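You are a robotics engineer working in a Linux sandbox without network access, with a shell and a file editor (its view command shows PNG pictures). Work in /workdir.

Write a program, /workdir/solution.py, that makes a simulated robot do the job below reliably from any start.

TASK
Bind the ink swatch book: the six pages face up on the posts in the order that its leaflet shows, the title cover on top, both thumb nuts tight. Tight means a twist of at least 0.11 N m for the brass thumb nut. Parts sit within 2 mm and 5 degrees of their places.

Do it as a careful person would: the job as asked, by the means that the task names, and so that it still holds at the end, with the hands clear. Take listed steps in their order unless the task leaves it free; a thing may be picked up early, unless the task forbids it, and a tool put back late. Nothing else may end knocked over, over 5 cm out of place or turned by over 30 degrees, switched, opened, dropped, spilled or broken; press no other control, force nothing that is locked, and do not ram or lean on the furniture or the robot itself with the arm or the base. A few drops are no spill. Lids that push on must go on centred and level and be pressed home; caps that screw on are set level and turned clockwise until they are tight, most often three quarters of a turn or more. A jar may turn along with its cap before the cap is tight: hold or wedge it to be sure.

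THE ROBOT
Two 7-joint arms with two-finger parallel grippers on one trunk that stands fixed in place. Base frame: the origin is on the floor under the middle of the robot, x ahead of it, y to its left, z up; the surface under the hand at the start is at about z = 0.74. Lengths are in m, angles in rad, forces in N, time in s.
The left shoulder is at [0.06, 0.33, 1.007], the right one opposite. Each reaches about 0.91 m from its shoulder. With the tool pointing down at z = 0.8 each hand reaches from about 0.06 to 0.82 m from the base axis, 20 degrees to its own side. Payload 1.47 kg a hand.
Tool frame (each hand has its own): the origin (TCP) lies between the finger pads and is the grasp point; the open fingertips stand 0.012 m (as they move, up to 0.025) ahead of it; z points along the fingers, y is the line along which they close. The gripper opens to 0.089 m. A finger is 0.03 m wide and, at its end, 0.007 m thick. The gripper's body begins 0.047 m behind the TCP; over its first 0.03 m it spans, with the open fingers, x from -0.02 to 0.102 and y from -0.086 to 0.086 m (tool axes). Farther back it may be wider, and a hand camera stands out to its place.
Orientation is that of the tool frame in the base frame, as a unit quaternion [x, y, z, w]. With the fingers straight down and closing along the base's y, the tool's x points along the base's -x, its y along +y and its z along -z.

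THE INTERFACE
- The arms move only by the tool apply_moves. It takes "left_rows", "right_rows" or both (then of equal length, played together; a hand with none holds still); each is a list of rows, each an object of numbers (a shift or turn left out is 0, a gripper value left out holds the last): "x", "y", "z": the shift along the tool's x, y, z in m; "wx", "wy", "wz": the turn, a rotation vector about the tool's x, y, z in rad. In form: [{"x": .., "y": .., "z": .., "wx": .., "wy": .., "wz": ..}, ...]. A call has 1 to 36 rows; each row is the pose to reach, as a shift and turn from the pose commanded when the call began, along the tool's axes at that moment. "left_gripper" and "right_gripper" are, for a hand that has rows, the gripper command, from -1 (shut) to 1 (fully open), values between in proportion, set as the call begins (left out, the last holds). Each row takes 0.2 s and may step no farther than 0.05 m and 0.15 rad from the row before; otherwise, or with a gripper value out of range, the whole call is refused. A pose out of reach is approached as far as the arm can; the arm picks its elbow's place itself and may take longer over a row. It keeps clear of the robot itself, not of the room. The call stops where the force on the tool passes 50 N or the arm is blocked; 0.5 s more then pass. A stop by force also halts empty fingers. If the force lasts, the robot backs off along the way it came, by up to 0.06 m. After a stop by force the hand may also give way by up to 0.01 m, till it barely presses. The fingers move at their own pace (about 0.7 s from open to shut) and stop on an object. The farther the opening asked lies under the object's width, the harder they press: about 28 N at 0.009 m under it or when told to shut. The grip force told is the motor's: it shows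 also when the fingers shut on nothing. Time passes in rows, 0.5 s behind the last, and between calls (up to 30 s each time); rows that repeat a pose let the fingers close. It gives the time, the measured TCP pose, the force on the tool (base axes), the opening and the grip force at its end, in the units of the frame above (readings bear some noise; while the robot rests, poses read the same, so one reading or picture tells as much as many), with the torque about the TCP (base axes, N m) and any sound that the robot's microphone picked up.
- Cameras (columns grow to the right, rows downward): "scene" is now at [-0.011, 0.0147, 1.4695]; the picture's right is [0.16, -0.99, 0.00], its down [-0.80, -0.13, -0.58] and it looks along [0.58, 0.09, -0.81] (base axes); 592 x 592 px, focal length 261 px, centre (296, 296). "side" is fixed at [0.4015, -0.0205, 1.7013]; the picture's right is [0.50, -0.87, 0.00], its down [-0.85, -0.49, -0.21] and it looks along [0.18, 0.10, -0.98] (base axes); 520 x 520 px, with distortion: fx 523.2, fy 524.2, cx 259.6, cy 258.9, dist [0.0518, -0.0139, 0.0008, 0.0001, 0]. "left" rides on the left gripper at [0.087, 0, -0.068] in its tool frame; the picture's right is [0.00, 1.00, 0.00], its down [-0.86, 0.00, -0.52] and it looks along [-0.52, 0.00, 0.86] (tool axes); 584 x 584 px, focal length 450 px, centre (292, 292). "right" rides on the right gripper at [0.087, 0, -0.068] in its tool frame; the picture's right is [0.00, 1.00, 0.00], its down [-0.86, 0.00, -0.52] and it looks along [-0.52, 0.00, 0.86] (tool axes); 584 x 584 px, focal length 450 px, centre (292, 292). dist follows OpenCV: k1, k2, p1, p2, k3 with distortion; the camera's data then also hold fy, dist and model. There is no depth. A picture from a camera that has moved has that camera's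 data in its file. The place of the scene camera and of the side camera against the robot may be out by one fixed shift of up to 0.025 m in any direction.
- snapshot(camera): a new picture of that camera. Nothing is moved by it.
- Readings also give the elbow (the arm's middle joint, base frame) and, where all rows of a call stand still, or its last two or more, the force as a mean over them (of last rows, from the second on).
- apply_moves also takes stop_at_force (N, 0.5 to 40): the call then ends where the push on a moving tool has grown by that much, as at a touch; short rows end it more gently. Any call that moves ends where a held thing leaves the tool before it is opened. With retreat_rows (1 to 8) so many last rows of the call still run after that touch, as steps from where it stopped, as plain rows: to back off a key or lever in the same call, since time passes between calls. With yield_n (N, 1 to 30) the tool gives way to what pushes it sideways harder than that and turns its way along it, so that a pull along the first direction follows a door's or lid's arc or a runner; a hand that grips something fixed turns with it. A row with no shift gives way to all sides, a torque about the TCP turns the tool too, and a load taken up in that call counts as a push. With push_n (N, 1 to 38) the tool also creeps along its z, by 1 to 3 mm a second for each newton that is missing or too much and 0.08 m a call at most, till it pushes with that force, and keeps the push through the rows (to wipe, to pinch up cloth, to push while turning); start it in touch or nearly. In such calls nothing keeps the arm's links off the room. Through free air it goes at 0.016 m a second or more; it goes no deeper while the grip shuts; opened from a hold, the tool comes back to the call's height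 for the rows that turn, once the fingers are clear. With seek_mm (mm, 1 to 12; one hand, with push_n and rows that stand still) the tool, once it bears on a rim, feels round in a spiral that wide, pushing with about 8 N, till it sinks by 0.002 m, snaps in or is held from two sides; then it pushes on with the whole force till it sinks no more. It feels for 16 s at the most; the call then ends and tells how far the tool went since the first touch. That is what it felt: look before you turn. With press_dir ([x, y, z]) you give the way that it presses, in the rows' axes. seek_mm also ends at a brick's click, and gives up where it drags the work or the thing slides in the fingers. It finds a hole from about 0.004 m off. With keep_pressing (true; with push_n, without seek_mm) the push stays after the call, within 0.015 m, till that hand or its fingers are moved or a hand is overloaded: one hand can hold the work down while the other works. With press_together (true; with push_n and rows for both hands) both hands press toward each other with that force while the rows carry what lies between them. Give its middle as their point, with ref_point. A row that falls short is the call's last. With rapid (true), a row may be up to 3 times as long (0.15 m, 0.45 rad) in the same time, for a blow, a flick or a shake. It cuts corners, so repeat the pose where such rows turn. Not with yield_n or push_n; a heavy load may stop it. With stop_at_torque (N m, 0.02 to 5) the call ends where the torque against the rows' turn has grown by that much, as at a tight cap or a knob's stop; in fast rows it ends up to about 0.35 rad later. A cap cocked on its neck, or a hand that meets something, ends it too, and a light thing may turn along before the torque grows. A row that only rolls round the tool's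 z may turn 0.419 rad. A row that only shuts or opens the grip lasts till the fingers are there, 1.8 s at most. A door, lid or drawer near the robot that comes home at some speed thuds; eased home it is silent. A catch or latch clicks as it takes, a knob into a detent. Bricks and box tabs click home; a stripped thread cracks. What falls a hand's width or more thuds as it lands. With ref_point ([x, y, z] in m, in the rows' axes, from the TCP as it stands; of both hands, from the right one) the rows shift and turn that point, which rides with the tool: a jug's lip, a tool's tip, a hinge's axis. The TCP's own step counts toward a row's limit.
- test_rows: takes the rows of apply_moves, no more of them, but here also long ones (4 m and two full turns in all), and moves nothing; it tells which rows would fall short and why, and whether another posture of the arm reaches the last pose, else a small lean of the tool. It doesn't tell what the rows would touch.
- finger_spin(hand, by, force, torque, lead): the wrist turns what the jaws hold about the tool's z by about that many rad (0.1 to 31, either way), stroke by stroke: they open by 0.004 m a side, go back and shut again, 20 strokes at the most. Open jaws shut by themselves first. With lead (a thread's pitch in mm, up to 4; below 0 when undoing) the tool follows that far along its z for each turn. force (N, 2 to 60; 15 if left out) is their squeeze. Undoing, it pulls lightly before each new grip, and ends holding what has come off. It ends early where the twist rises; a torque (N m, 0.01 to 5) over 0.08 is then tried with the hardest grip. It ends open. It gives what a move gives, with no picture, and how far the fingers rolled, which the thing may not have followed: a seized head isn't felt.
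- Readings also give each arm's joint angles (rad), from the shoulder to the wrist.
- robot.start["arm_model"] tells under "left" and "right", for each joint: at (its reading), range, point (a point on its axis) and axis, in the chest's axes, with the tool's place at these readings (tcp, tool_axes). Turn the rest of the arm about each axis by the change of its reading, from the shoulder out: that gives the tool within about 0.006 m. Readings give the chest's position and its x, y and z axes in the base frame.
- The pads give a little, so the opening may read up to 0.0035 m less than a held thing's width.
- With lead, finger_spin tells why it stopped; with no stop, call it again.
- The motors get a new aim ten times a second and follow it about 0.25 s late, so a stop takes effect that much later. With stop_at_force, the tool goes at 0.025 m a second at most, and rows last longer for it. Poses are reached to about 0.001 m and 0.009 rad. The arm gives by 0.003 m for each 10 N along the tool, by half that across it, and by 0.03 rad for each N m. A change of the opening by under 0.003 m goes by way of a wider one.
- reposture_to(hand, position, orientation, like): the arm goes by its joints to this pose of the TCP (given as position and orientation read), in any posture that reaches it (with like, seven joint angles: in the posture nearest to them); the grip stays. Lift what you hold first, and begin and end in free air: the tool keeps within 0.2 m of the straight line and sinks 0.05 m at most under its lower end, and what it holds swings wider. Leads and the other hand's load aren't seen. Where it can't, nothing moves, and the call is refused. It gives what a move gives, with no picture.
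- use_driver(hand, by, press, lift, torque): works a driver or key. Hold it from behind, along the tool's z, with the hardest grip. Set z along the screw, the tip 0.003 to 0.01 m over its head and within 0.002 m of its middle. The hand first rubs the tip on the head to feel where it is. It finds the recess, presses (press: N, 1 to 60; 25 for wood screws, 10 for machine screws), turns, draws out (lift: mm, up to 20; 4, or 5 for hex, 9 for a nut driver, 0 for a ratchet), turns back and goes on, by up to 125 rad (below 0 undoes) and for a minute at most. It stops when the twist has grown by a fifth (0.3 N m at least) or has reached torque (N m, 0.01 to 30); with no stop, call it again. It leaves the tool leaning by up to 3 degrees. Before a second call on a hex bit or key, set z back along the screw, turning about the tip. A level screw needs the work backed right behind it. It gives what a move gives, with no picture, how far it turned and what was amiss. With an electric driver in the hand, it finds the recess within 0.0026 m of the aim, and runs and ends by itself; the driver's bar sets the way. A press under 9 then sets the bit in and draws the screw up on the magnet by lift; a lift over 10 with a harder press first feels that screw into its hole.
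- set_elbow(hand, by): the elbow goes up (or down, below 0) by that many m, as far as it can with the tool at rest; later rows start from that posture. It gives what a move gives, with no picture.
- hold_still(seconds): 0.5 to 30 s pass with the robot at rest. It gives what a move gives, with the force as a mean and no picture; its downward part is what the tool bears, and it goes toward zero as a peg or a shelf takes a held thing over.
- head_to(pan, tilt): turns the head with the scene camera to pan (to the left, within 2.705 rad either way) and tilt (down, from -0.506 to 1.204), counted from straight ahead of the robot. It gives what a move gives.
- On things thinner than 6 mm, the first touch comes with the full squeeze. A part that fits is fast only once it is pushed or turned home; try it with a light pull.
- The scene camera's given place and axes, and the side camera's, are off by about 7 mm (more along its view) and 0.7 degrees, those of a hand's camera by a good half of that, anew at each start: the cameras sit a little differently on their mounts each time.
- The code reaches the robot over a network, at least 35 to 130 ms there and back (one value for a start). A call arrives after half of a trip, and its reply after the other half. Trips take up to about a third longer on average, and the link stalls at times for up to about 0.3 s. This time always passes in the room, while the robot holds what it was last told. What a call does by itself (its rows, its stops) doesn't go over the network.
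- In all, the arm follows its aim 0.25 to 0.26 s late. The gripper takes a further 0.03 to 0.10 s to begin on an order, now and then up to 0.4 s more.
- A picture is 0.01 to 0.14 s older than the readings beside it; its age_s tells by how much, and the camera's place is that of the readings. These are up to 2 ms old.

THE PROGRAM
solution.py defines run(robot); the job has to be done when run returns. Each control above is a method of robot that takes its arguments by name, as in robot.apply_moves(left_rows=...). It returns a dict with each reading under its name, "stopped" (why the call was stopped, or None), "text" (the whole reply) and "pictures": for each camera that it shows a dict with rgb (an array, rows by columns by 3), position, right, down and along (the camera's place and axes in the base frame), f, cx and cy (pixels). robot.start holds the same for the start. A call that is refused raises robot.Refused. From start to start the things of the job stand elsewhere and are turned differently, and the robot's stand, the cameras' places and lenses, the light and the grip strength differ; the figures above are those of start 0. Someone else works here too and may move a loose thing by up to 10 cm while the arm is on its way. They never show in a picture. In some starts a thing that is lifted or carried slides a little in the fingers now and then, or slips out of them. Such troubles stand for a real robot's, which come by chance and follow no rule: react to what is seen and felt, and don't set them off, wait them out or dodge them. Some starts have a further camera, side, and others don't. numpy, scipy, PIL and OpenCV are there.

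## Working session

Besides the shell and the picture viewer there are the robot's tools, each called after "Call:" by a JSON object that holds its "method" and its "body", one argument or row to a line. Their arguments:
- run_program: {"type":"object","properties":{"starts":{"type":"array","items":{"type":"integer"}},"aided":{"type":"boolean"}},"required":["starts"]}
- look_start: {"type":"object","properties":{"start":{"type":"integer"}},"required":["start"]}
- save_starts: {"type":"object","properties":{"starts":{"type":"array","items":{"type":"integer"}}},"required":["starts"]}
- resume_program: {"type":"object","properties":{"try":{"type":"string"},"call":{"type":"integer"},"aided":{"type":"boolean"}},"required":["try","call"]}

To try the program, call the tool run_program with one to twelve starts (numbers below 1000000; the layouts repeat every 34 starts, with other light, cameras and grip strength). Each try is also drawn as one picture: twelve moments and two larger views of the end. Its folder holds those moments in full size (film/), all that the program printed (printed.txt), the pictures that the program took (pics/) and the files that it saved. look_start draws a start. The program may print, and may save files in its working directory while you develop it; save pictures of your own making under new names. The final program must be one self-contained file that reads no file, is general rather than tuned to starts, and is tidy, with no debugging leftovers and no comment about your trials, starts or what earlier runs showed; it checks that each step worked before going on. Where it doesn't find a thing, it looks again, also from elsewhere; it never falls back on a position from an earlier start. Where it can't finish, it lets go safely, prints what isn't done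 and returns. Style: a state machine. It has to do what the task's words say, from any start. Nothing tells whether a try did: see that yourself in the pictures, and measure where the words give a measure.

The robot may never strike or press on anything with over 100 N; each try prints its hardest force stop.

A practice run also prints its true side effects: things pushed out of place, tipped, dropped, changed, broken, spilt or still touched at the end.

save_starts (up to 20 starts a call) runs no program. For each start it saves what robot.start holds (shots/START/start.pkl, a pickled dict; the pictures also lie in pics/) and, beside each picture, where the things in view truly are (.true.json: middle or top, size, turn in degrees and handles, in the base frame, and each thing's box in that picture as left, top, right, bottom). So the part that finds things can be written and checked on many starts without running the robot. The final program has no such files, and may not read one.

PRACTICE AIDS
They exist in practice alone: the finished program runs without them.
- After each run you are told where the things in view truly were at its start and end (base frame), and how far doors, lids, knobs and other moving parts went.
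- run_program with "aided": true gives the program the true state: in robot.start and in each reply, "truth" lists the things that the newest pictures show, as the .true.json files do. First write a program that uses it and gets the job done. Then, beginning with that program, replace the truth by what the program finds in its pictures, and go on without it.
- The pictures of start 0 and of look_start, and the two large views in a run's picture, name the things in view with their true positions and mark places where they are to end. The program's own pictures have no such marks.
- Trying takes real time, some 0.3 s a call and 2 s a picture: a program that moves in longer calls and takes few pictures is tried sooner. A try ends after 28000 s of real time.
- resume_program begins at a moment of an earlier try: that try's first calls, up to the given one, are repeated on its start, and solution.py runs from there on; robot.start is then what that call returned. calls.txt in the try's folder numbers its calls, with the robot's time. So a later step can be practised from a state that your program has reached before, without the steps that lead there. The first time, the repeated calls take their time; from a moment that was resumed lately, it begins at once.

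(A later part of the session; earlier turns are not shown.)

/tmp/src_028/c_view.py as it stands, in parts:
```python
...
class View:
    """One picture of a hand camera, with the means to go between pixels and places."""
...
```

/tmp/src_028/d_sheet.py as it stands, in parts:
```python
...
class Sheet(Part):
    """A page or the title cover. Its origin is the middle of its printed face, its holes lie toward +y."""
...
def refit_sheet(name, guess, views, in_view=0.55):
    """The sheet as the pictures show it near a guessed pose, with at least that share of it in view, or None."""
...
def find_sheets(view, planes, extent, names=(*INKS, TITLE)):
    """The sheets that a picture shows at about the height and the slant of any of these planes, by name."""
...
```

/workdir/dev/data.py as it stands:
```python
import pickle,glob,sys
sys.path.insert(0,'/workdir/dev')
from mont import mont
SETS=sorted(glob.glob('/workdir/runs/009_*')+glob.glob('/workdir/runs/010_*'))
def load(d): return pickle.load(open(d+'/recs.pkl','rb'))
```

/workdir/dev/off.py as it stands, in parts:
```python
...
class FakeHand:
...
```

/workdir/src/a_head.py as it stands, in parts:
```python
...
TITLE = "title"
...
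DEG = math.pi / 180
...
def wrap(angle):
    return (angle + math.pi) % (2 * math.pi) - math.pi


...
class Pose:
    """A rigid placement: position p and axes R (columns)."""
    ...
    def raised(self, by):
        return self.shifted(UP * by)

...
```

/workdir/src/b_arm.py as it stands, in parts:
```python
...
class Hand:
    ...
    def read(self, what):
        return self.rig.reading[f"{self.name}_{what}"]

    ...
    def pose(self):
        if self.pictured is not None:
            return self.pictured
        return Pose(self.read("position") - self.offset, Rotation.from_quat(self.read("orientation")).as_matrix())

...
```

```bash
cd /workdir; cat dev/build.sh dev/z_dev.py dev/t_bias.py dev/xp.py dev/off.py
```

```text
#!/bin/bash
cd /workdir
if [ "$1" = final ]; then cat src/[a-z]_*.py > solution.py; else cat src/[a-z]_*.py dev/z_dev.py $1 > solution.py; fi
python3 -m py_compile solution.py && python3 -m pyflakes solution.py 2>/dev/null | head; rm -rf __pycache__; wc solution.py


# ================= development logging (not part of the final program)
import time as _time, traceback as _tb, json as _json, pickle as _pickle
_LOG = open("log.txt", "a", buffering=1)
_S = dict(n=0, truth=[], b=None, t0=_time.time())
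np.set_printoptions(precision=1, suppress=True, linewidth=200)
def _log(*a): print(*a, file=_LOG)
def _d(P):
    if P is None: return 'None'
    y = math.atan2(-P.R[0, 1], P.R[1, 1])
    return f"{P.p*1e3} y{y/DEG:.0f} p{-math.asin(np.clip(P.R[2,0],-1,1))/DEG:.0f} r{math.asin(np.clip(P.R[2,1],-1,1))/DEG:.0f}"
def _t(P): return f"{P.p*1e3} yaw{P.yaw/DEG:.1f} tilt{P.tilt/DEG:.1f}"
def _truth(key):
    return ' '.join(f"T{np.array(t['centre'])*1e3} yaw{t.get('yaw')} tilt{t.get('tilt')}" for t in _S['truth'] if key in t['name'])
_act = Rig.act
def _act2(self, control, **k):
    r = _act(self, control, **k); _S['n'] += 1
    h = k.get('hand') or ('left' if 'left_rows' in k else 'right' if 'right_rows' in k else _S.get('h', 'left')); _S['h'] = h
    H = self.hands[HANDS.index(h)]
    extra = {a: b for a, b in k.items() if not a.endswith('rows') and a not in ('hand', 'position', 'orientation', 'like')}
    _log(f"    c{_S['n']} t{r['time']:.0f} {control[:6]} {h[0]} n{len(k.get(h+'_rows',[]))} {_d(H.pose)} o{H.opening*1e3:.1f} g{H.read('grip_force'):.0f} F{np.array(H.read('ft_force'))} el{np.array(H.read('elbow'))*100} q{np.array(H.read('joint angles'))[[0,1,2,6]]}",
         ' '.join(f"{a[-7:]}={np.round(b,2)}" for a, b in extra.items()), 'STOP ' + r['stopped'][:150] if r['stopped'] else '')
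    if control in ('finger_spin', 'hold_still') or 'seek_mm' in k or 'stop_at_torque' in k:
        _log('      >>', ' | '.join(l for l in r['text'].split('\n') if not l.startswith(('left_', 'right_', 'time', 'chest', 'head'))), H.read('wrist_torque'))
    for l in r['text'].split('\n'):
        if 'leant' in l or ('hardest press' in l and l != _S.get('press')):
            _log('      LEAN', l); _S['press'] = l if 'hardest' in l else _S.get('press')
        if 'sound' in l or 'heard' in l: _log('      SOUND', l)
    return r
Rig.act = _act2
_rep = Hand.reposture
def _rep2(self, goal, legs=1):
    r = _rep(self, goal, legs)
    if not r: _log('      REFUSED reposture', legs, _d(goal))
    return r
Hand.reposture = _rep2
_rbj = route_by_joints
def route_by_joints(scene, hand, goal, points):
    r = _rbj(scene, hand, goal, points)
    if not r: _log('      NOJOINTROUTE', _d(hand.pose), '->', _d(goal))
    return r
_vi = View.__init__
def _vi2(self, picture, hand):
    _vi(self, picture, hand); _S['pic'] = _S.get('pic', 0) + 1; self.k = _S['pic']
    cv2.imwrite(f"v{self.k:03d}.png", np.asarray(picture['rgb'])[..., ::-1])
    meta = {a: b for a, b in picture.items() if a != 'rgb'}
    _pickle.dump(dict(meta=meta, hand=hand.name, opening=hand.opening, mp=hand.mount_error.p, mR=hand.mount_error.R, fe=hand.frame_error, truth=_S['truth']), open(f"v{self.k:03d}.pkl", 'wb'))
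View.__init__ = _vi2
_look = Hand.look
def _look2(self):
    v = _look(self); _S['n'] += 1
    _log(f"    c{_S['n']} LOOK v{v.k} {self.name[0]} {_d(v.tool)}")
    return v
Hand.look = _look2
def _wrap(name, show):
    f = globals()[name]
    def g(*a, **k):
        t = _time.time(); r = f(*a, **k)
        if _S.get('depth', 0) == 0 or name not in ('refit_sheet', 'best_nut'): _log(f"      {name} {_time.time()-t:.1f}s:", show(r, *a) if r is not None else None)
        return r
    globals()[name] = g
def _deep(name):
    f = globals()[name]
    def g(*a, **k):
        _S['depth'] = 1
        try: return f(*a, **k)
        finally: _S['depth'] = 0
    globals()[name] = g
_deep('find_sheets'); _deep('measure_nut')
_wrap('refit_sheet', lambda r, *a: f"{r.name} {_t(r.pose)} s{r.support:.2f}/{r.seen:.2f} {_truth(r.name)}")
_wrap('find_sheets', lambda r, *a: '; '.join(f"{n} {_t(s.pose)} s{s.support:.2f}" for n, s in r.items()))
_wrap('find_cover', lambda r, *a: f"{_t(r.pose)} s{r.support:.2f}")
_wrap('read_leaflet', lambda r, *a: r)
_wrap('leaflet_foot', lambda r, *a: r)
_wrap('brass_spots', lambda r, *a: [p[:2] * 1e3 for p in r[:6]])
for _n in ('best_nut', 'measure_nut'): _wrap(_n, lambda r, *a: f"{r.pose.p*1e3} tilt{r.pose.tilt/DEG:.1f} az{math.atan2(r.axis[1],r.axis[0])/DEG:.0f} s{r.support:.2f}/{r.seen:.2f} {_truth('nut')}")
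for _n in ('plan_sheet_grasp', 'plan_nut_grasp', 'plan_nut_rescue'): _wrap(_n, lambda r, *a: f"{r.hand.name} {_d(r.pose)} open{r.opening*1e3:.0f} touch{r.touch} then {_d(r.then) if isinstance(r.then,Pose) else r.then and round(r.then/DEG)}")
def _method(name, show):
    f = getattr(Binder, name)
    def g(self, *a, **k):
        r = f(self, *a, **k); _log(f"      {name}:", show(self, r) if r is not None else None); return r
    setattr(Binder, name, g)
_method('calibrate', lambda b, r: f"mount {b.hand.mount_error.p*1e3} {turn_vector(b.hand.mount_error.R)/DEG} " + '; '.join(f"{n} {_t(s.pose)} s{s.support:.2f}" for n, s in r.items()))
_method('measure_cover', lambda b, r: f"{_t(r.pose)} s{r.support:.2f} {_truth('post')}")
_method('see_held_sheet', lambda b, r: f"grip {b.grip.p*1e3}")
_method('see_held_nut', lambda b, r: f"grip {b.grip.p*1e3} axis {b.grip.R[:,2]*100}")
_step = Binder.step
def _step2(self, state):
    _log(f"{state.name} {self.job} t{self.rig.reading['time']:.0f} c{_S['n']} real{_time.time()-_S['t0']:.0f}" + (f" !! {self.trouble}" if state.name in ('RECOVER', 'GIVE_UP') else ''))
    sc = self.scene
    if state.name == 'RECOVER' and isinstance(self.trouble, Exception) and not isinstance(self.trouble, Trouble): _log('  BUG Error ' + ''.join(_tb.format_exception(self.trouble))[-900:])
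    _pickle.dump(dict(cover=sc.cover and (sc.cover.pose.p, sc.cover.pose.R), foot=sc.leaflet_foot, risers=[(r.p, r.R) for r in sc.risers.values()], sheets={n: (s.pose.p, s.pose.R) for n, s in sc.sheets.items()},
                      bound=sc.bound, nuts=[(n.pose.p, n.pose.R) for n in sc.nuts], on_post=[n and (n.pose.p, n.pose.R) for n in sc.on_post], job=self.job, state=state.name,
                      hands={h.name: (h.mount_error.p, h.mount_error.R, h.frame_error, h.offset) for h in self.rig.hands}, hand=self.hand.name, order=self.order, tight=self.tight, seated=self.seated,
                      grip=self.grip and (self.grip.p, self.grip.R), width=self.width), open(f"s{_S['n']:03d}.pkl", 'wb'))
    return _step(self, state)
Binder.step = _step2
class _Robot:
    def __init__(s, r): s._r = r
    def __getattr__(s, n):
        f = getattr(s._r, n)
        if n != 'snapshot': return f
        def g(**k):
            r = f(**k); _S['truth'] = r.get('truth') or []; return r
        return g
def run(robot):
    b = Binder(_Robot(robot))
    try: b.run()
    except Exception: _log(_tb.format_exc()); print('CRASH', _tb.format_exc()[-300:])
    _log(f"END t{b.rig.reading['time']:.0f} real{_time.time()-_S['t0']:.0f}")
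_wrap('plan_push', lambda r, *a: f"{r[0].name} {_d(r[1])} shift {r[2]*1e3} touch{r[3]}")

# ---- experiment: a wrong idea of each post's place, until the nut has once been laid down
_X = dict(rng=None, b={})
_set = Binder.set_nut
def _set2(self):
    sc = self.scene
    if _X['rng'] is None:
        g = _X['rng'] = np.random.default_rng(int(abs(sc.cover.pose.p[0] * 1e9)))
        _X['b'] = {0: g.uniform(1.3, 2.6) * 1e-3 * heading(g.uniform(0, 6.28)), 1: g.choice([2.2, 3, 4, 6, 12]) * 1e-3 * heading(g.uniform(0, 6.28))}
    b = _X['b'][self.job]
    true = sc.cover.pose
    sc.cover.pose = true.shifted(b)
    try: r = _set(self)
    finally: sc.cover.pose = true
    _log(f"  XP bias {np.linalg.norm(b)*1e3:.1f} dir 0 try {self.lately[State.SET_NUT]} tip {sc.post(self.job)*1e3} -> {r.name} | {_truth('post')} | {_truth('nut')}")
    if r is not State.SET_NUT: _X['b'][self.job] = np.zeros(3)
    if r is State.SPIN_NUT: sc.on_post[self.job] = Nut(Pose(sc.post(self.job) + UP * (NUT_FOOT - NUT_SLIDE))); _X['new'] = True
    return r
Binder.set_nut = _set2
_rr = Binder.reach_round_nut
def _rr2(self):
    r = _rr(self); sc = self.scene
    if _X.pop('new', None):
        _log(f"  XR {'lost' if r is None else 'on post ' + str((sc.on_post[self.job].pose.p - sc.post(self.job))*1e3)} | {_truth('post')} | {_truth('nut')}")
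    return r
Binder.reach_round_nut = _rr2
WRINGING = Strokes(1, 0.55, 0.017, 2 * NUT_TORQUE)
import glob,re,sys,numpy as np
def arr(s): return np.array(s.split(),float)
for f in sorted(glob.glob(f'/workdir/runs/{sys.argv[1]}_*/log.txt')):
    L=open(f).read().split('\n'); print('==',f.split('/')[-2]); n=0; c0=None; out=[]
    for i,l in enumerate(L):
        if l.startswith('  XP') or l.startswith('  XR'):
            m=re.search(r'\| T\[([^]]*)\] yaw(\S+) tilt(\S+)',l); c=arr(m.group(1)) if m else None
            if c0 is None: c0=c
            d='?' if c is None else np.round(c-c0).astype(int)
            if l.startswith('  XP'):
                b=re.search(r'bias (\S+).*try (\d+) tip \[([^]]*)\] -> (\w+)',l)
                z=next(arr(re.search(r'best_nut \S+ \[([^]]*)\]',x).group(1)) for x in L[i::-1] if 'best_nut' in x)
                tip=arr(b.group(3)); low=next(x for x in L[i::-1] if 't_force=3.5' in x)
                out.append(f"b{b.group(1)}#{b.group(2)} off{np.hypot(*(z-tip)[:2]):.1f} sunk{tip[2]+7-z[2]:.1f}{'' if 'STOP' in low else ' nostop'} {b.group(4)[:4]}" + (f" BOOK{d}" if c is not None and np.abs(c-c0).max()>1.6 else ''))
            else:
                m=re.search(r'on post \[([^]]*)\]',l); out.append(f"(then {7-arr(m.group(1))[2]:.1f})" if m else '(LOST)')
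            if c is not None and np.abs(c-c0).max()>3.5: break
    print('; '.join(out))
import sys,glob,pickle,time,os
sys.path.insert(0,'/workdir/dev')
from data import *
for f in sorted(glob.glob('/workdir/src/[a-z]_*.py')): exec(compile(open(f).read(),f,'exec'))
np.set_printoptions(precision=2,suppress=True,linewidth=220)
class FakeHand:
    def __init__(s,name):
        s.name=name; s.mount_error=Pose(np.zeros(3)); s.frame_error=np.zeros(3); s.white_balance=np.ones(3,np.float32); s.opening=0.089
def dataset(d):
    recs=load(d); H={n:FakeHand(n) for n in HANDS}; th={}
    for r in recs:
        H[r['hand']].opening=r['opening']; r['view']=View(r['pic'],H[r['hand']])
        for t in r['truth']: th[(t['name'],tuple(t['centre']))]=t
    return recs,H,list(th.values())
def true_sheets(th):
    out=[]
    for t in th:
        if 'swatch page' in t['name']: out.append(Sheet(t['name'].split()[0],level([*t['centre'][:2],0.7624],t['yaw']*DEG)))
        if 'title' in t['name']: out.append(Sheet('title',level([*t['centre'][:2],0.763],t['yaw']*DEG)))
    return out
def draw(view,parts,scale=2,found=True,crop=None,reach=2):
    im=cv2.resize(np.clip(view.rgb[...,::-1],0,255).astype(np.uint8),None,fx=scale,fy=scale,interpolation=cv2.INTER_CUBIC)
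    allp=[]
    for p in parts:
        m=Match(p,view,reach)
        if not len(m.points): continue
        r=m.linearise()[0]; px=view.pixels(p.pose.place(m.points)); allp.append(px)
        for q,rr,w in zip(px,r,m.weight):
            cv2.circle(im,tuple(((q+0.5)*scale-0.5).round().astype(int).tolist()),1 if scale>2 else 0,(0,255,0) if abs(rr)<1 and w>0.3 else (0,0,255),-1)
    if crop and allp:
        c=(np.vstack(allp).mean(0)*scale).astype(int); im=cv2.getRectSubPix(im,(crop,crop),(float(c[0]),float(c[1])))
    return im
def calibrated(d):
    recs,H,th=dataset(d); f='/workdir/dev/cache_'+os.path.basename(d)+'.pkl'
    C=np.array([t for t in th if 'board' in t['name']][0]['centre'])-[0.035,0,0]
    if os.path.exists(f):
        for n,(p,R,e) in pickle.load(open(f,'rb')).items(): H[n].mount_error=Pose(p,R); H[n].frame_error=e
        return recs,H,th,C
    for n,h in H.items():
        sheets=[s for s in true_sheets(th) if s.name!='title' and (s.pose.p[1]>C[1])==(n=='left')]
        for s in sheets: s.slack=np.array([0.02,0.02,0.02,0.01,0.01,0.3])
        fit(sheets,[r['view'] for r in recs if r['hand']==n and r['tag']=='cal'],(20,14,10,6,4,3,2,2),h)
        fit(sheets,[r['view'] for r in recs if r['hand']==n and r['tag']!='leaflet'],(14,10,6,4,3,2,2),h)
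        h.frame_error=-np.mean([s.pose.p-s.anchor.p for s in sheets],0)
    pickle.dump({n:(h.mount_error.p,h.mount_error.R,h.frame_error) for n,h in H.items()},open(f,'wb'))
    return recs,H,th,C
```

```bash
cd /workdir; cat src/d_sheet.py; grep -n "INSPECT" -A14 runs/032_start410/log.txt | cut -c1-220 | tail -20
```

```text
# ---------------------------------------------------------------- the sheets, the posts and the leaflet
ON_A_LEVEL = (0.02, 0.02, 0.02, 0.0005, 0.0005, 0.3)
SHIFTED = (0.003, 0.003, 0.0001, 0.0001, 0.0001, 0.03)
HARDLY_MOVED = (0.0003, 0.0003, 0.0001, 0.0001, 0.0001, 0.01)
ANYHOW = (0.02, 0.02, 0.02, 0.2, 0.2, 0.3)
PATTERN_STEP = 0.0015
CLEARLY_SEEN = 0.74                        # the share of a part's edges that must be found to be sure of it


def hue_and_saturation(rgb):
    hsv = cv2.cvtColor(np.asarray(rgb, np.float32).reshape(-1, 1, 3), cv2.COLOR_RGB2HSV).reshape(np.shape(rgb))
    return hsv[..., 0], hsv[..., 1]


def nearest_ink(rgb):
    """For colours under white light: indexes into INKS, and whether a colour is near enough to its ink."""
    hue, saturation = hue_and_saturation(rgb)
    off = np.abs((hue[..., None] - np.array(INK_HUES) + 180) % 360 - 180)
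    grey = saturation < 0.33
    return np.where(grey, len(INK_HUES), off.argmin(axis=-1)), grey | (off.min(axis=-1) < 24)


class Sheet(Part):
    """A page or the title cover. Its origin is the middle of its printed face, its holes lie toward +y."""

    def __init__(self, name, pose, slack=ANYHOW):
        super().__init__(pose, slack)
        self.name = name
        self.size = sheet_size(name)
        one, other = (ring_edges(hole, HOLE_RADIUS, 14, DARKER, HOLE) for hole in HOLES)
        self.face = one + other
        for box in [LABEL] if name == TITLE else SWATCHES:
            self.face += box_edges(*box[:4], BRIGHTER, PRINT)
        x, y = self.size[0] / 2, self.size[1] / 2
        self.outline = box_edges(-x, -y, x, y, DIFFERENT, OUTLINE, corner=0.005)

    def edges(self, eye):
        return self.face + self.outline.silhouette(eye, self.size[2])

    def colour(self, view, x0, y0, x1, y1):
        points = self.pose.place(grid(np.linspace(x0, x1, 9)[2:-2], np.linspace(y0, y1, 9)[2:-2], [0]))
        points = points[view.shows(points)]
        return np.median(sample(view.rgb, view.pixels(points)), axis=0) if len(points) else None

    def read_name(self, view):
        """What this sheet is by its colour, with the palest swatch as the measure of white; None if that is unclear."""
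        if self.name == TITLE:
            return TITLE
        ground, pale = self.colour(view, -0.04, 0.002, 0.04, 0.026), self.colour(view, *SWATCHES[-1][:4])
        if ground is None or pale is None:
            return None
        tint = SWATCHES[-1][4]
        index, near = nearest_ink(ground / np.maximum((pale - (1 - tint) * ground) / tint, 1))
        return INKS[index] if near else None


def refit_sheet(name, guess, views, in_view=0.55):
    """The sheet as the pictures show it near a guessed pose, with at least that share of it in view, or None."""
    best = None
    steps = np.diag([0.005, 0.005, 0.005, 0.25, 0.2, 0.1])
    starts = [np.zeros(6)] + [sign * step for step in steps for sign in (1, -1)]
    for tried, start in enumerate(starts):
        sheet = Sheet(name, guess)
        sheet.pose = (best.pose if best and best.support > 0.7 else guess) @ Pose(start[:3], turn(start[3:]))
        span = 0.004 * views[0].focal[0] / np.linalg.norm(guess.p - views[0].camera.p)
        fit([sheet], views, (max(span, 4), max(0.6 * span, 3), max(0.35 * span, 2), 2, 2))
        if best is None or sheet.support > best.support:
            best = sheet
        if best.support > 0.88 or (best.support < 0.25 and tried == 2):
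            break
    return best if best.support > 0.6 and best.seen > in_view else None


def find_sheets(view, planes, extent, names=(*INKS, TITLE)):
    """The sheets that a picture shows at about the height and the slant of any of these planes, by name."""
    pixels_per_m = view.focal[0] / np.linalg.norm(planes[0].p - view.camera.p)
    image = blur(np.log(view.rgb.min(axis=2) + 20), 0.0006 * pixels_per_m)
    kinds = []
    if any(name in INKS for name in names):
        kinds.append((INKS[0], 8, paint((0.0, -0.024, 0.047, 0.011), PATTERN_STEP, SWATCHES)))
    if TITLE in names:
        kinds.append((TITLE, 4, paint((-0.046, -0.026, 0.046, 0.012), PATTERN_STEP, [(*LABEL, 1.0)])))
    sheets = {}
    for plane, (kind, most, (pattern, middle)) in itertools.product(planes, kinds):
        for pose in match_pattern(view, image, plane, extent, pattern, PATTERN_STEP, 0.6, most):
            guess = Pose(view.on_level(view.pixels(pose.place(-middle)), plane.p[2]), pose.R)
            sheet = refit_sheet(kind, guess, [view])
            name = sheet and sheet.support > CLEARLY_SEEN and sheet.read_name(view)
            if name in names and (name not in sheets or sheet.support > sheets[name].support):
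                sheet.name, sheets[name] = name, sheet
    return sheets


class PostCover(Part):
    """The back cover in its nest, with a stack of some height on it. Its frame is like a sheet's."""

    def __init__(self, pose, slack, stack=0.0, bare=(True, True)):
        super().__init__(pose, slack)
        self.stack, self.holes = stack, HOLES[list(bare)]
        x, y = COVER_SIZE[0] / 2, COVER_SIZE[1] / 2
        self.outline = box_edges(-x, -y, x, y, DIFFERENT, OUTLINE, corner=NEST_ARM - NEST_WALL + 0.002)

    def edges(self, eye):
        edges = self.outline.silhouette(eye, COVER_SIZE[2])
        if self.stack:
            edges = edges[edges.facing(eye)]
        for hole in self.holes:
            foot = hole + UP * self.stack
            tip = ring_edges(hole + UP * POST_HEIGHT, POST_TIP_RADIUS, 12, DIFFERENT, METAL)
            edges += wall_edges(foot + UP * 0.001, POST_HEIGHT - self.stack - 0.003, POST_RADIUS, eye, DIFFERENT, METAL)
            edges += tip[~tip.facing(eye)]
            if not self.stack:
                base = ring_edges(foot, POST_RADIUS, 12, DARKER, METAL)
                edges += base[base.facing(eye)]
        return edges


def refit_cover(guess, views, slack, stack, bare=(True, True)):
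    """The best fit of the back cover and its posts near a guessed pose."""
    best = None
    for shift in [np.zeros(3), *0.003 * ring(6), *0.006 * ring(12)]:
        cover = PostCover(guess, slack, stack, bare)
        cover.pose = guess.shifted(shift)
        fit([cover], views, (5, 3, 2, 2))
        if best is None or cover.support > best.support + 0.03:
            best = cover
        if best.support > 0.88:
            break
    return best


def cover_level(sheets):
    """How high the back cover's face is, judged by sheets of which most lie on risers."""
    return np.median([sheet.pose.p[2] - sheet.size[2] for sheet in sheets.values()]) - RISER_SIZE[2] + COVER_SIZE[2]


def find_cover(view, plane, extent):
    """The back cover with its posts as a picture shows it, or None."""
    x, y = COVER_SIZE[0] / 2, COVER_SIZE[1] / 2
    boxes = [(-x, -y, x, y, 1.0)]
    for sx, sy in itertools.product((-1, 1), repeat=2):
        xs, ys = (sorted(s * (v + NEST_WALL - np.array([0, NEST_ARM]))) for s, v in ((sx, x), (sy, y)))
        boxes.append((xs[0], ys[0], xs[1], ys[1], 1.0))
    pattern, middle = paint((-0.068, -0.05, 0.068, 0.05), 0.002, boxes)
    covers = [PostCover(pose @ Pose(-middle), (0.02, 0.02, 0.001, 0.001, 0.001, 0.3))
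              for pose in match_pattern(view, view.warmth, plane, extent, pattern, 0.002, 0.7, 4)]
    for cover in covers:
        fit([cover], [view], (5, 3, 2, 2))
    clear = [cover for cover in covers if cover.support > 0.78 and cover.seen > 0.9]
    return max(clear, key=lambda cover: cover.support, default=None)


def largest_patch(mask, clear):
    """The area, column and row of a mask's largest solid patch that is not part of a finger; zeros if there is none."""
    mask = cv2.morphologyEx(mask.astype(np.uint8), cv2.MORPH_CLOSE, np.ones((3, 3), np.uint8))
    mask = cv2.morphologyEx(mask, cv2.MORPH_OPEN, np.ones((7, 7), np.uint8))
    count, labels, stats, middles = cv2.connectedComponentsWithStats(mask)
    patches = [(stats[k, cv2.CC_STAT_AREA], *middles[k]) for k in range(1, count) if clear[labels == k].mean() > 0.7]
    return max(patches, default=(0, 0, 0))


def read_leaflet(view, plane):
    """The inks in the order of the leaflet's steps, or None.

    Each step shows its new page as a patch of full colour. The patches must be alike in size and evenly spaced in rows.
    """
    size, step = (760, 320), 0.001
    flat, clear = view.flatten(view.rgb, plane, size, step), view.flatten(view.clear, plane, size, step) > 0
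    brightness = flat.min(axis=2)
    if clear.mean() < 0.3:
        return None
    flat /= np.median(flat[clear & (brightness > np.percentile(brightness[clear], 85))], axis=0)
    index, near = nearest_ink(flat)
    full = near & np.where(index == len(INK_HUES), flat.max(axis=2) < 0.42, flat.min(axis=2) < 0.42)
    area, right, up = np.array([largest_patch(full & (index == k), clear) for k in range(len(INKS))]).T
    if area.min() < max(300, 0.5 * np.median(area)) or area.max() > 2 * np.median(area):
        return None
    downward_order = np.argsort(-up)
    row = np.empty(len(INKS))
    row[downward_order] = np.r_[0, np.cumsum(-np.diff(up[downward_order]) * step > 0.035)]
    order = np.lexsort((right, row))
    spacing = np.diff(right[order])[np.diff(row[order]) == 0]
    if len(spacing) < 3 or spacing.max() > 1.35 * spacing.min():
        return None
    return [INKS[k] for k in order]


def leaflet_foot(views, board):
    """How far from the board's middle, toward its far side, the leaflet's paper first shows on the table."""
    near, step, size = BOARD_SIZE[1] / 2 + 0.008, 0.002, (330, 100)
    strip = board @ Pose([0, near + size[1] * step / 2, -BOARD_SIZE[2]])
    firsts = []
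    for view in views:
        clear, warmth = view.flatten(view.clear, strip, size, step) > 0, view.flatten(view.warmth, strip, size, step)
        if clear[:3].sum() > 150:
            paper = (clear & (warmth < np.median(warmth[:3][clear[:3]]) - 0.2)).astype(np.uint8)
            ends = cv2.erode(paper, np.ones((3, 15), np.uint8)).any(axis=1) | ~clear.any(axis=1)
            firsts.append(np.argmax(np.r_[ends, True]))
    return near + (min(firsts, default=6) - 2) * step
672:INSPECT 1 t812 c366 real961
673-    c367 t814 apply_ l n8 [600.5  58.4 867.1] y90 p0 r-0 o88.7 g0 F[ 0.1 -0.1  0. ] el[ 25.6  27.6 122.6] q[ 0.2  0.6  0.4 -1. ] gripper=1.0 
674-    c368 LOOK v122 l [601.1  58.7 867. ] y90 p0 r-0
675-    c369 t817 apply_ l n13 [609.2  71.  867.5] y-180 p0 r0 o88.7 g0 F[0.  1.2 0. ] el[ 24.7  25.4 123. ] q[0.4 0.6 0.1 0.5] gripper=1.0 
676-    c370 LOOK v123 l [608.7  70.6 867.6] y-180 p0 r0
677-    c371 t820 apply_ l n13 [599.9  82.5 868.8] y-90 p0 r0 o88.7 g0 F[-0.1 -0.1 -0.5] el[ 22.3  23.1 123.7] q[ 0.6  0.5 -0.2  1.9] gripper=1.0 
678-    c372 LOOK v124 l [600.4  82.1 868.7] y-90 p0 r0
679-      best_nut 0.3s: [617.  102.6 780.6] tilt0.2 az-33 s0.91/1.00 T[617. 102. 778.] yaw166.0 tilt0 T[617.  38. 778.] yaw-47.0 tilt0
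680-      best_nut 0.3s: [616.3  38.5 780.8] tilt0.2 az4 s0.91/1.00 T[617. 102. 778.] yaw166.0 tilt0 T[617.  38. 778.] yaw-47.0 tilt0
681-CLEAR 1 t820 c372 real968
682-    c373 t824 apply_ l n13 [557.5 453.8 970.7] y-180 p0 r-0 o88.7 g0 F[-0.1 -0.6  0.4] el[ 15.5  34.3 128.8] q[ 0.   0.1 -0.3 -0.3]  
683-END t824 real970
```

```bash
cd /workdir; cat src/c_view.py src/e_nut.py; ls runs/032_start410 | head -8; ls runs/032_start410 | tail; cat dev/ends.py
```

```text
# ---------------------------------------------------------------- pictures
def sample(image, pixels):
    """Bilinear values of an image at pixel positions of any shape (..., 2)."""
    flat = np.asarray(pixels, np.float32).reshape(-1, 2)
    count = len(flat)
    flat = np.vstack([flat, np.zeros((1024 - count % 1024, 2), np.float32)]).reshape(-1, 1024, 2)
    values = cv2.remap(image, flat, None, cv2.INTER_LINEAR, borderMode=cv2.BORDER_REPLICATE)
    return values.reshape(-1, *image.shape[2:])[:count].reshape(np.shape(pixels)[:-1] + image.shape[2:])


def blur(image, sigma):
    return cv2.GaussianBlur(image, (0, 0), sigma)


class View:
    """One picture of a hand camera, with the means to go between pixels and places."""

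    def __init__(self, picture, hand):
        self.hand = hand
        self.opening = hand.opening
        self.rgb = blur(np.asarray(picture["rgb"], np.float32)[..., :3], 0.6)
        red, green, blue = np.moveaxis(np.log(self.rgb + 8), 2, 0)
        glare = np.clip((self.rgb[..., 0] - 240) / 12, 0, 1) * np.clip((green - blue) / 0.12, 0, 1)
        self.brass = np.maximum(1.6 * green - 0.6 * red - blue, np.where(glare > 0, 0.6 * glare, -1)).astype(np.float32)
        self.warmth = blur(red - blue, 1.0)
        u, _, vt = np.linalg.svd(np.column_stack([picture["right"], picture["down"], picture["along"]]))
        self.reported = Pose(picture["position"], u @ vt)
        self.focal = np.array([picture["f"], picture.get("fy", picture["f"])], float)
        self.centre = np.array([picture["cx"], picture["cy"]], float) - 0.5
        self.clear = self.mask_fingers()

    @property
    def tool(self):
        return self.reported.shifted(self.hand.frame_error) @ MOUNT.inverse()

    @property
    def camera(self):
        return self.reported.shifted(self.hand.frame_error) @ self.hand.mount_error

    def mask_fingers(self):
        clear = np.zeros(self.rgb.shape[:2], np.uint8)
        clear[4:-4, 4:-4] = 1
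        tip, inner = tip_reach(self.opening), self.opening / 2
        for side in (-1, 1):
            hull = np.vstack([grid([-0.016, 0.016], [inner - 0.001, inner + 0.008], [tip + 0.001, tip - 0.03]),
                              grid([-0.018, 0.018], [inner - 0.001, inner + 0.03], [tip - 0.04, -0.06])])
            pixels = self.pixels(self.tool.place(hull * [1, side, 1]))
            cv2.fillConvexPoly(clear, cv2.convexHull(pixels.round().astype(np.int32)), 0)
        return clear

    def pixels(self, points):
        local = self.camera.local(points)
        return local[..., :2] / np.maximum(local[..., 2:], 0.01) * self.focal + self.centre

    def rays(self, pixels):
        flat = (np.asarray(pixels) - self.centre) / self.focal
        return unit(np.concatenate([flat, np.ones_like(flat[..., :1])], axis=-1) @ self.camera.R.T)

    def on_level(self, pixels, z):
        rays, origin = self.rays(pixels), self.camera.p
        return origin + rays * (z - origin[2]) / np.minimum(rays[..., 2:], -1e-3)

    def shows(self, points):
        return sample(self.clear, self.pixels(points)) > 0

    def flatten(self, image, plane, size, step):
        """The image as it lies on a plane: columns along the plane's x, rows along its y, centred on its origin."""
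        camera = self.camera
        corner = plane.place([-(size[0] - 1) * step / 2, -(size[1] - 1) * step / 2, 0])
        lens = np.array([[self.focal[0], 0, self.centre[0]], [0, self.focal[1], self.centre[1]], [0, 0, 1]])
        warp = lens @ camera.R.T @ np.column_stack([plane.R[:, 0] * step, plane.R[:, 1] * step, corner - camera.p])
        return cv2.warpPerspective(image, warp, size, flags=cv2.INTER_LINEAR | cv2.WARP_INVERSE_MAP)


# ---------------------------------------------------------------- fitting shapes to pictures
BRIGHTER, DARKER, BRASS, DIFFERENT = range(4)
PRINT, HOLE, OUTLINE, METAL = range(4)
FIT_TOLERANCE = np.array([1.0, 1.0, 1.0, 1.3])      # pixels, for each kind of edge


class Edges:
    """Points on a part's edges, each with the directions along the edge and across it from inside to outside.

    inside tells how the inside looks against the outside. Edges of one kind share an offset in the fit,
    which takes up the effect of blur and shading.
    """

    def __init__(self, points, along, across, inside, kind):
        self.points = np.asarray(points, float).reshape(-1, 3)
        self.along, self.across = (np.broadcast_to(v, self.points.shape) for v in (along, across))
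        self.inside, self.kind = (np.broadcast_to(v, len(self.points)) for v in (inside, kind))

    def fields(self):
        return self.points, self.along, self.across, self.inside, self.kind

    def __add__(self, other):
        return Edges(*(np.concatenate(pair) for pair in zip(self.fields(), other.fields())))

    def __getitem__(self, keep):
        return Edges(*(field[keep] for field in self.fields()))

    def facing(self, eye):
        return np.sum(self.across * (eye - self.points), axis=1) > 0

    def silhouette(self, eye, thickness):
        """For the top outline of a slab: on the sides that face the eye, the lower edge instead."""
        return Edges(self.points - np.outer(self.facing(eye), UP * thickness), *self.fields()[1:])


def line_edges(a, b, across, inside, kind, spacing=0.002):
    run = np.subtract(b, a)
    return Edges(np.linspace(a, b, max(2, round(np.linalg.norm(run) / spacing))), unit(run), across, inside, kind)


def box_edges(x0, y0, x1, y1, inside, kind, corner=0.0015):
    return (line_edges([x0 + corner, y0, 0], [x1 - corner, y0, 0], [0, -1, 0], inside, kind)
            + line_edges([x0 + corner, y1, 0], [x1 - corner, y1, 0], [0, 1, 0], inside, kind)
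            + line_edges([x0, y0 + corner, 0], [x0, y1 - corner, 0], [-1, 0, 0], inside, kind)
            + line_edges([x1, y0 + corner, 0], [x1, y1 - corner, 0], [1, 0, 0], inside, kind))


def ring(count):
    angles = np.arange(count) * 2 * math.pi / count
    return np.column_stack([np.cos(angles), np.sin(angles), np.zeros(count)])


def ring_edges(centre, radius, count, inside, kind):
    return Edges(np.add(centre, radius * ring(count)), np.cross(UP, ring(count)), ring(count), inside, kind)


def wall_edges(foot, height, radius, eye, inside, kind, spacing=0.0012):
    """The two sides of an upright cylinder as they are seen from the eye."""
    side = unit(np.cross(UP, eye - foot))
    one, other = (line_edges(foot + out * radius, foot + out * radius + UP * height, out, inside, kind, spacing)
                  for out in (side, -side))
    return one + other


class Part:
    """A thing with a known shape. slack says how far a fit may take it from its anchor (shifts, then turns)."""

    def __init__(self, pose, slack):
        self.pose, self.anchor, self.slack = pose, pose, np.array(slack, float)
        self.support = 0.0                 # the share of its edges in view that the last fit found
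        self.seen = 0.0                    # the share of its edges that was in view

    def edges(self, eye):
        """The edges that show from this point; both in the part's own frame."""
        raise NotImplementedError


class Match:
    """The edges of one part as found in one picture, within reach (pixels) of where they are expected."""

    def __init__(self, part, view, reach):
        self.part, self.view = part, view
        edges = part.edges(part.pose.local(view.camera.p))
        self.total = len(edges.points)
        edges = edges[view.shows(part.pose.place(edges.points))]
        self.points, self.kind = edges.points, edges.kind
        pixels, along, across = (view.pixels(part.pose.place(edges.points + 1e-4 * way))
                                 for way in (0, edges.along, edges.across))
        along = unit(along - pixels)
        self.normal = along[:, ::-1] * [1, -1]
        self.normal *= np.sign(np.sum(self.normal * (across - pixels), axis=1))[:, None]
        steps = np.arange(-reach - 1.5, reach + 1.51, 0.5)
        lines = pixels[:, None] + steps[:, None] * self.normal[:, None]
        colour, brass = (sum(sample(image, lines + k * along[:, None]) for k in (-1, 0, 1)) / 3
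                         for image in (view.rgb, view.brass))
        fall = (colour[:, :-4] - colour[:, 4:]) / (colour.mean(axis=(1, 2))[:, None, None] + 15)
        brass_fall = 0.6 * (brass[:, :-4] - brass[:, 4:])
        inside = edges.inside[:, None]
        response = np.select([inside == BRIGHTER, inside == DARKER, inside == BRASS],
                             [fall.mean(axis=2), -fall.mean(axis=2), brass_fall],
                             np.sqrt((fall ** 2).mean(axis=2) + 0.3 * brass_fall ** 2))
        steps = steps[2:-2]
        peaks = (response[:, 1:-1] >= response[:, :-2]) & (response[:, 1:-1] >= response[:, 2:])
        merit = peaks * np.clip(response[:, 1:-1], 0, None) ** 0.5 * np.exp(-(steps[1:-1] / reach) ** 2)
        best, rows = merit.argmax(axis=1) + 1, np.arange(len(pixels))
        before, top, after = (response[rows, best + k] for k in (-1, 0, 1))
        shift = steps[best] + np.clip(0.25 * (before - after) / np.minimum(before - 2 * top + after, -1e-6), -0.5, 0.5)
        self.found = pixels + shift[:, None] * self.normal
        self.weight = np.clip((top - 0.02) / 0.06, 0, 1) * (merit[rows, best - 1] > 0)

    def linearise(self):
        """Residuals in pixels, and how they change as the part and as the camera's mount is moved."""
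        camera, points = self.view.camera, self.part.pose.place(self.points)
        seen = camera.local(points)
        normal = self.normal * self.view.focal / seen[:, 2:]
        gradient = np.column_stack([normal, -np.sum(normal * seen[:, :2], axis=1) / seen[:, 2]])
        by_mount = -np.column_stack([gradient, np.cross(seen, gradient)])
        gradient = gradient @ camera.R.T
        by_part = np.column_stack([gradient, np.cross(points - self.part.pose.p, gradient)])
        return np.sum(self.normal * (self.view.pixels(points) - self.found), axis=1), by_part, by_mount


def adjust(parts, matches, widths, calibrate=None):
    """Robust least squares on matched edges: moves the parts, and the camera mount of the hand to calibrate."""
    count = 6 * len(parts)
    growth = np.zeros(4)
    slacks = [part.slack for part in parts] + [[0.02 if calibrate else 1e-8] * 6, [0.1] * 4]
    stiffness = np.concatenate(slacks) ** -2.0
    for width in widths:
        strayed = [np.r_[part.pose.p - part.anchor.p, turn_vector(part.pose.R @ part.anchor.R.T)] for part in parts]
        H, g = np.diag(stiffness), stiffness * np.r_[np.concatenate(strayed), np.zeros(6), growth]
        for match in matches:
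            residual, by_part, by_mount = match.linearise()
            residual = residual + growth[match.kind]
            weight = match.weight / (1 + (residual / width) ** 2) ** 2
            J = np.column_stack([by_part, by_mount, np.eye(4)[match.kind]])
            index = np.r_[6 * parts.index(match.part) + np.arange(6), count + np.arange(10)]
            H[np.ix_(index, index)] += J.T @ (J * weight[:, None])
            g[index] += J.T @ (weight * residual)
        scale = np.diag(H) ** -0.5
        step = -scale * np.linalg.solve(H * scale * scale[:, None], g * scale)
        for part, own in zip(parts, step[:count].reshape(-1, 6)):
            part.pose = part.pose.nudged(own)
        if calibrate:
            calibrate.mount_error = calibrate.mount_error @ Pose(step[count:count + 3], turn(step[count + 3:count + 6]))
        growth += step[-4:]
    for part in parts:
        own = [match for match in matches if match.part is part]
        hits = sum(np.sum((np.abs(match.linearise()[0] + growth[match.kind]) < FIT_TOLERANCE[match.kind])
                          & (match.weight > 0.3)) for match in own)
        part.support = hits / max(sum(len(match.points) for match in own), 20)
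        part.seen = max((len(match.points) / match.total for match in own), default=0.0)


def fit(parts, views, reaches=(8, 5, 3, 2), calibrate=None):
    """Move the parts till their edges lie on those in the pictures."""
    for reach in reaches:
        matches = [Match(part, view, reach) for part in parts for view in views]
        adjust(parts, matches, (reach, 0.5 * reach, 0.3 * reach), calibrate)


def match_pattern(view, image, plane, extent, pattern, step, least, most, turns=range(0, 360, 10)):
    """Places on a plane where the image resembles a pattern of that pixel size: poses of its middle, best first."""
    size, found = (round(extent / step),) * 2, []
    for angle in turns:
        turned = plane @ level([0, 0, 0], angle * DEG)
        flat = view.flatten(image, turned, size, step)
        score = cv2.matchTemplate(flat, pattern, cv2.TM_CCOEFF_NORMED)
        for row, column in np.argwhere((score > least) & (score >= cv2.dilate(score, np.ones((9, 9), np.uint8)))):
            middle = (np.array([column, row]) + (np.array(pattern.shape[::-1]) - size[0]) / 2) * step
            pose = Pose(turned.place([*middle, 0]), turned.R)
            if flat[row:row + pattern.shape[0], column:column + pattern.shape[1]].std() > 0.04 and view.shows(pose.p):
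                found.append((score[row, column], pose))
    best = []
    for _, pose in sorted(found, key=lambda item: -item[0]):
        if all(np.linalg.norm(pose.p - other.p) > 0.015 or pose.R[:, 0] @ other.R[:, 0] < 0.5 for other in best):
            best.append(pose)
    return best[:most]


def paint(bounds, step, boxes):
    """A pattern over bounds (x0, y0, x1, y1) from boxes (x0, y0, x1, y1, value), and the place of its middle."""
    x, y = np.meshgrid(np.arange(bounds[0], bounds[2], step), np.arange(bounds[1], bounds[3], step))
    pattern = np.zeros(x.shape, np.float32)
    for x0, y0, x1, y1, value in boxes:
        cover = (np.clip(np.minimum(x - x0, x1 - x) / step + 0.5, 0, 1)
                 * np.clip(np.minimum(y - y0, y1 - y) / step + 0.5, 0, 1))
        pattern += cover * (value - pattern)
    return blur(pattern, 0.7), np.array([x.mean(), y.mean(), 0.0])


# ---------------------------------------------------------------- the nuts
LOOSE_NUT = (0.01, 0.01, 0.01, 0.5, 0.5, 0.5)


def sight_passes(eye, points, solid):
    """For lines of sight through points: whether each meets an upright cylinder, and whether before its point."""
    radius, low, high = solid
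    run = points - eye
    rise = np.where(np.abs(run[:, 2]) < 1e-9, 1e-9, run[:, 2])
    enters, leaves = np.sort([(low - eye[2]) / rise, (high - eye[2]) / rise], axis=0)
    nearest = np.clip(-(run[:, :2] @ eye[:2]) / np.maximum(np.sum(run[:, :2] ** 2, axis=1), 1e-12), enters, leaves)
    return np.linalg.norm(eye[:2] + nearest[:, None] * run[:, :2], axis=1) < radius, nearest < 1


class Nut(Part):
    """A thumb nut. Its origin is the middle of the knurled disc, and z points away from the collar."""

    def __init__(self, pose, slack=LOOSE_NUT):
        super().__init__(pose, slack)

    @property
    def axis(self):
        return self.pose.R[:, 2]

    def edges(self, eye):
        end = NUT_DISC / 2 if eye[2] > 0 else -NUT_FOOT
        edges = ring_edges(UP * end, BORE_RADIUS, 24, DARKER, HOLE)
        if abs(eye[2]) < 0.25 * np.linalg.norm(eye):
            edges = edges[:0]
        for solid, other in (NUT_SOLIDS, NUT_SOLIDS[::-1]):
            radius, low, high = solid
            own = wall_edges(UP * (low + 0.0007), high - low - 0.0014, radius, eye, BRASS, METAL)
            for z, face_shows in ((low, eye[2] < low), (high, eye[2] > high)):
                rim = ring_edges(UP * z, radius, round(4000 * radius), BRASS, METAL)
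                wall_shows = rim.facing(eye)
                rim.inside = np.where(wall_shows & face_shows, DIFFERENT, BRASS)
                own += rim[wall_shows | face_shows]
            meets, before = sight_passes(eye, own.points, other)
            own.inside = np.where(meets, DIFFERENT, own.inside)
            if solid is NUT_SOLIDS[1]:
                before = np.full(len(meets), eye[2] > high)
            edges += own[~(meets & before)]
        return edges


def brass_spots(view, z):
    """Places at about the height z where a picture shows a brass thing of a nut's size, most likely first."""
    step, size = 0.001, (720, 720)
    plane = level(view.on_level(view.centre, z))
    brass, clear = view.flatten(view.brass, plane, size, step), view.flatten(view.clear, plane, size, step)
    core = cv2.erode(cv2.medianBlur(brass, 5), np.ones((3, 3), np.uint8))
    spots = []
    smooth = blur(core, 3.5)
    peaks = (smooth >= cv2.dilate(smooth, np.ones((21, 21), np.uint8))) & (smooth > 0.25) & (clear > 0)
    for row, column in np.argwhere(peaks):
        around = sample(brass, np.array([column, row]) + 16 * ring(24)[:, :2])
        contrast = smooth[row, column] - np.percentile(around, 75)
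        if contrast > 0.14:
            spots.append((contrast, plane.place([(column - 359.5) * step, (row - 359.5) * step, 0])))
    return [place for _, place in sorted(spots, key=lambda spot: -spot[0])]


def meeting_point(views, places):
    """The point nearest to each view's line of sight through its own place."""
    rays = [unit(place - view.camera.p) for view, place in zip(views, places)]
    across = [np.eye(3) - np.outer(ray, ray) for ray in rays]
    pull = sum(A @ place for A, place in zip(across, places))
    return np.linalg.solve(sum(across) + 0.01 * np.eye(3), pull + 0.01 * np.mean(places, axis=0))


def best_nut(poses, views, slack, anchor=None):
    """The best fit of a nut from several first guesses."""
    nuts = [Nut(anchor or pose, slack) for pose in poses]
    span = 0.003 * views[0].focal[0] / np.linalg.norm(poses[0].p - views[0].camera.p)
    for nut, pose in zip(nuts, poses):
        nut.pose = pose
        fit([nut], views, (span, 0.6 * span, max(0.4 * span, 2)))
    nuts = sorted(nuts, key=lambda nut: -nut.support)[:5]
    for nut in nuts:
        fit([nut], views, (3, 2, 2))
    return max(nuts, key=lambda nut: nut.support)


def measure_nut(views, near):
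    """The nut that several pictures show near a place, lying in any way, or None."""
    sightings = []
    for view in views:
        expected = sightings[0][1] if sightings else near
        spot = min(brass_spots(view, near[2]), key=lambda spot: np.linalg.norm(spot - expected), default=None)
        if spot is not None and np.linalg.norm(spot - near) < 0.03:
            sightings.append((view, spot))
    if len(sightings) < 2:
        return None
    views, places = zip(*sightings)
    middle = meeting_point(views, places)
    first = best_nut([Pose(middle, turn(UP * around * DEG) @ turn([0, tilt * DEG, 0]))
                      for tilt, count in ((0, 1), (35, 8), (80, 12), (130, 6), (180, 1))
                      for around in np.arange(count) * 360 / count], views, LOOSE_NUT)
    second = best_nut([first.pose @ Pose(UP * shift, turn([flip, 0, 0]) @ turn(lean))
                       for flip in (0, math.pi) for shift in (-0.002, 0, 0.002)
                       for lean in [np.zeros(3), *0.2 * ring(4)]], views, LOOSE_NUT)
    nut = max(first, second, key=lambda nut: nut.support)
    return nut if nut.support > 0.55 else None
calls.txt
film
film.png
log.txt
pics
printed.txt
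s000.pkl
s002.pkl
v120.pkl
v120.png
v121.pkl
v121.png
v122.pkl
v122.png
v123.pkl
v123.png
v124.pkl
v124.png
import sys,glob,cv2,numpy as np
b=sys.argv[1]; tiles=[]
for d in sorted(glob.glob(f'runs/{b}_start*')):
    fs=sorted(glob.glob(d+'/pics/*_left.png')+glob.glob(d+'/pics/*_right.png'), key=lambda f:int(f.split('/')[-1].split('_')[0]))
    im=cv2.imread(fs[-2]); c=im[292-110:292+110,292-150:292+150]
    c=cv2.resize(c,(400,293)); cv2.putText(c,d.split('start')[1],(4,20),0,0.7,(0,255,255),2); tiles.append(c)
while len(tiles)%3: tiles.append(tiles[0]*0)
cv2.imwrite('dev/m1.png',np.vstack([np.hstack(tiles[i:i+3]) for i in range(0,len(tiles),3)]))
```

```bash
cd /workdir; cat > dev/t_book.py <<'EOF'
import sys
sys.path.insert(0,'/workdir/dev')
from off import *
def view_of(d,k,H):
    m=pickle.load(open(f'{d}/v{k:03d}.pkl','rb')); h=H.setdefault(m['hand'],FakeHand(m['hand']))
    h.mount_error=Pose(m['mp'],m['mR']); h.frame_error=m['fe']; h.opening=m['opening']
    return View({**m['meta'],'rgb':cv2.imread(f'{d}/v{k:03d}.png')[...,::-1]},h),m['truth']
import re
for d in sorted(glob.glob(f'/workdir/runs/{sys.argv[1]}_start*')):
    L=open(d+'/log.txt').read().split('\n')
    ss=sorted(glob.glob(d+'/s*.pkl'),key=lambda f:int(f.split('/s')[-1][:-4]))
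    first=next(s for s in (pickle.load(open(f,'rb')) for f in ss) if s['state'] in('PICK_SHEET','FIND_SHEET'))
    seat=Pose(*first['cover']).raised(6*0.0024+0.003)
    for i,l in enumerate(L):
        if l.startswith('INSPECT'):
            ks=[int(re.search(r'LOOK v(\d+)',x).group(1)) for x in L[i:i+12] if 'LOOK' in x][:3]
            H={}; vs=[view_of(d,k,H) for k in ks]; views=[v for v,_ in vs]
            t=time.time()
            found=next(filter(None,(find_sheets(v,[seat],0.1,[TITLE]).get(TITLE) for v in views)),None)
            title=refit_sheet(TITLE,(found or Sheet(TITLE,seat)).pose,views)
            tr=[(t_['centre'],t_['yaw'],t_.get('tilt')) for t_ in vs[-1][1] if 'title' in t_['name']]
            print(d.split('/')[-1],'found',found and round(found.support,2), title and f"off {(title.pose.p-seat.p)*1e3} tilt {title.pose.tilt/DEG:.2f} yaw {wrap(title.pose.yaw-seat.yaw)/DEG:.1f} s{title.support:.2f}/{title.seen:.2f}",tr,f'{time.time()-t:.1f}s')
EOF
python3 dev/t_book.py 032
```

```text
032_start1282 found 0.84 off [ 0.17 -0.43  0.55] tilt 0.22 yaw -1.0 s0.79/1.00 [([0.6, 0.02, 0.771], -91.0, 0)] 0.8s
032_start410 found 0.81 off [-0.14  0.58  0.62] tilt 0.54 yaw -0.2 s0.84/1.00 [([0.6, 0.071, 0.771], -90.0, 0)] 0.7s
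032_start413 found 0.84 off [ 0.18 -1.2   1.31] tilt 1.44 yaw -1.2 s0.80/1.00 [([0.6, -0.081, 0.771], -91.0, 0)] 0.7s
032_start416 found 0.84 off [-0.43  0.4   0.76] tilt 0.32 yaw -0.6 s0.83/1.00 [([0.6, -0.079, 0.771], -90.0, 0)] 0.7s
032_start419 found 0.79 off [-0.64  0.41  0.05] tilt 0.31 yaw -0.6 s0.74/1.00 [([0.55, 0.021, 0.771], -90.0, 0)] 0.7s
032_start424 found 0.8 off [-0.56  0.75 -0.01] tilt 0.65 yaw -0.2 s0.77/1.00 [([0.55, 0.071, 0.771], -90.0, 0)] 0.7s
032_start431 found 0.82 off [-0.49  0.32  0.75] tilt 0.19 yaw -1.1 s0.81/1.00 [([0.65, 0.071, 0.771], -91.0, 0)] 0.7s
032_start437 found 0.84 off [ 0.04 -0.12  0.32] tilt 0.52 yaw -0.9 s0.83/1.00 [([0.7, 0.07, 0.771], -91.0, 0)] 0.7s
032_start442 found 0.84 off [-0.2   1.04  0.45] tilt 0.15 yaw -0.5 s0.79/1.00 [([0.6, 0.071, 0.771], -90.0, 0)] 0.8s
032_start446 found 0.78 off [-0.35 -0.21  0.63] tilt 0.15 yaw -1.6 s0.80/1.00 [([0.6, 0.02, 0.771], -92.0, 0)] 0.8s
```

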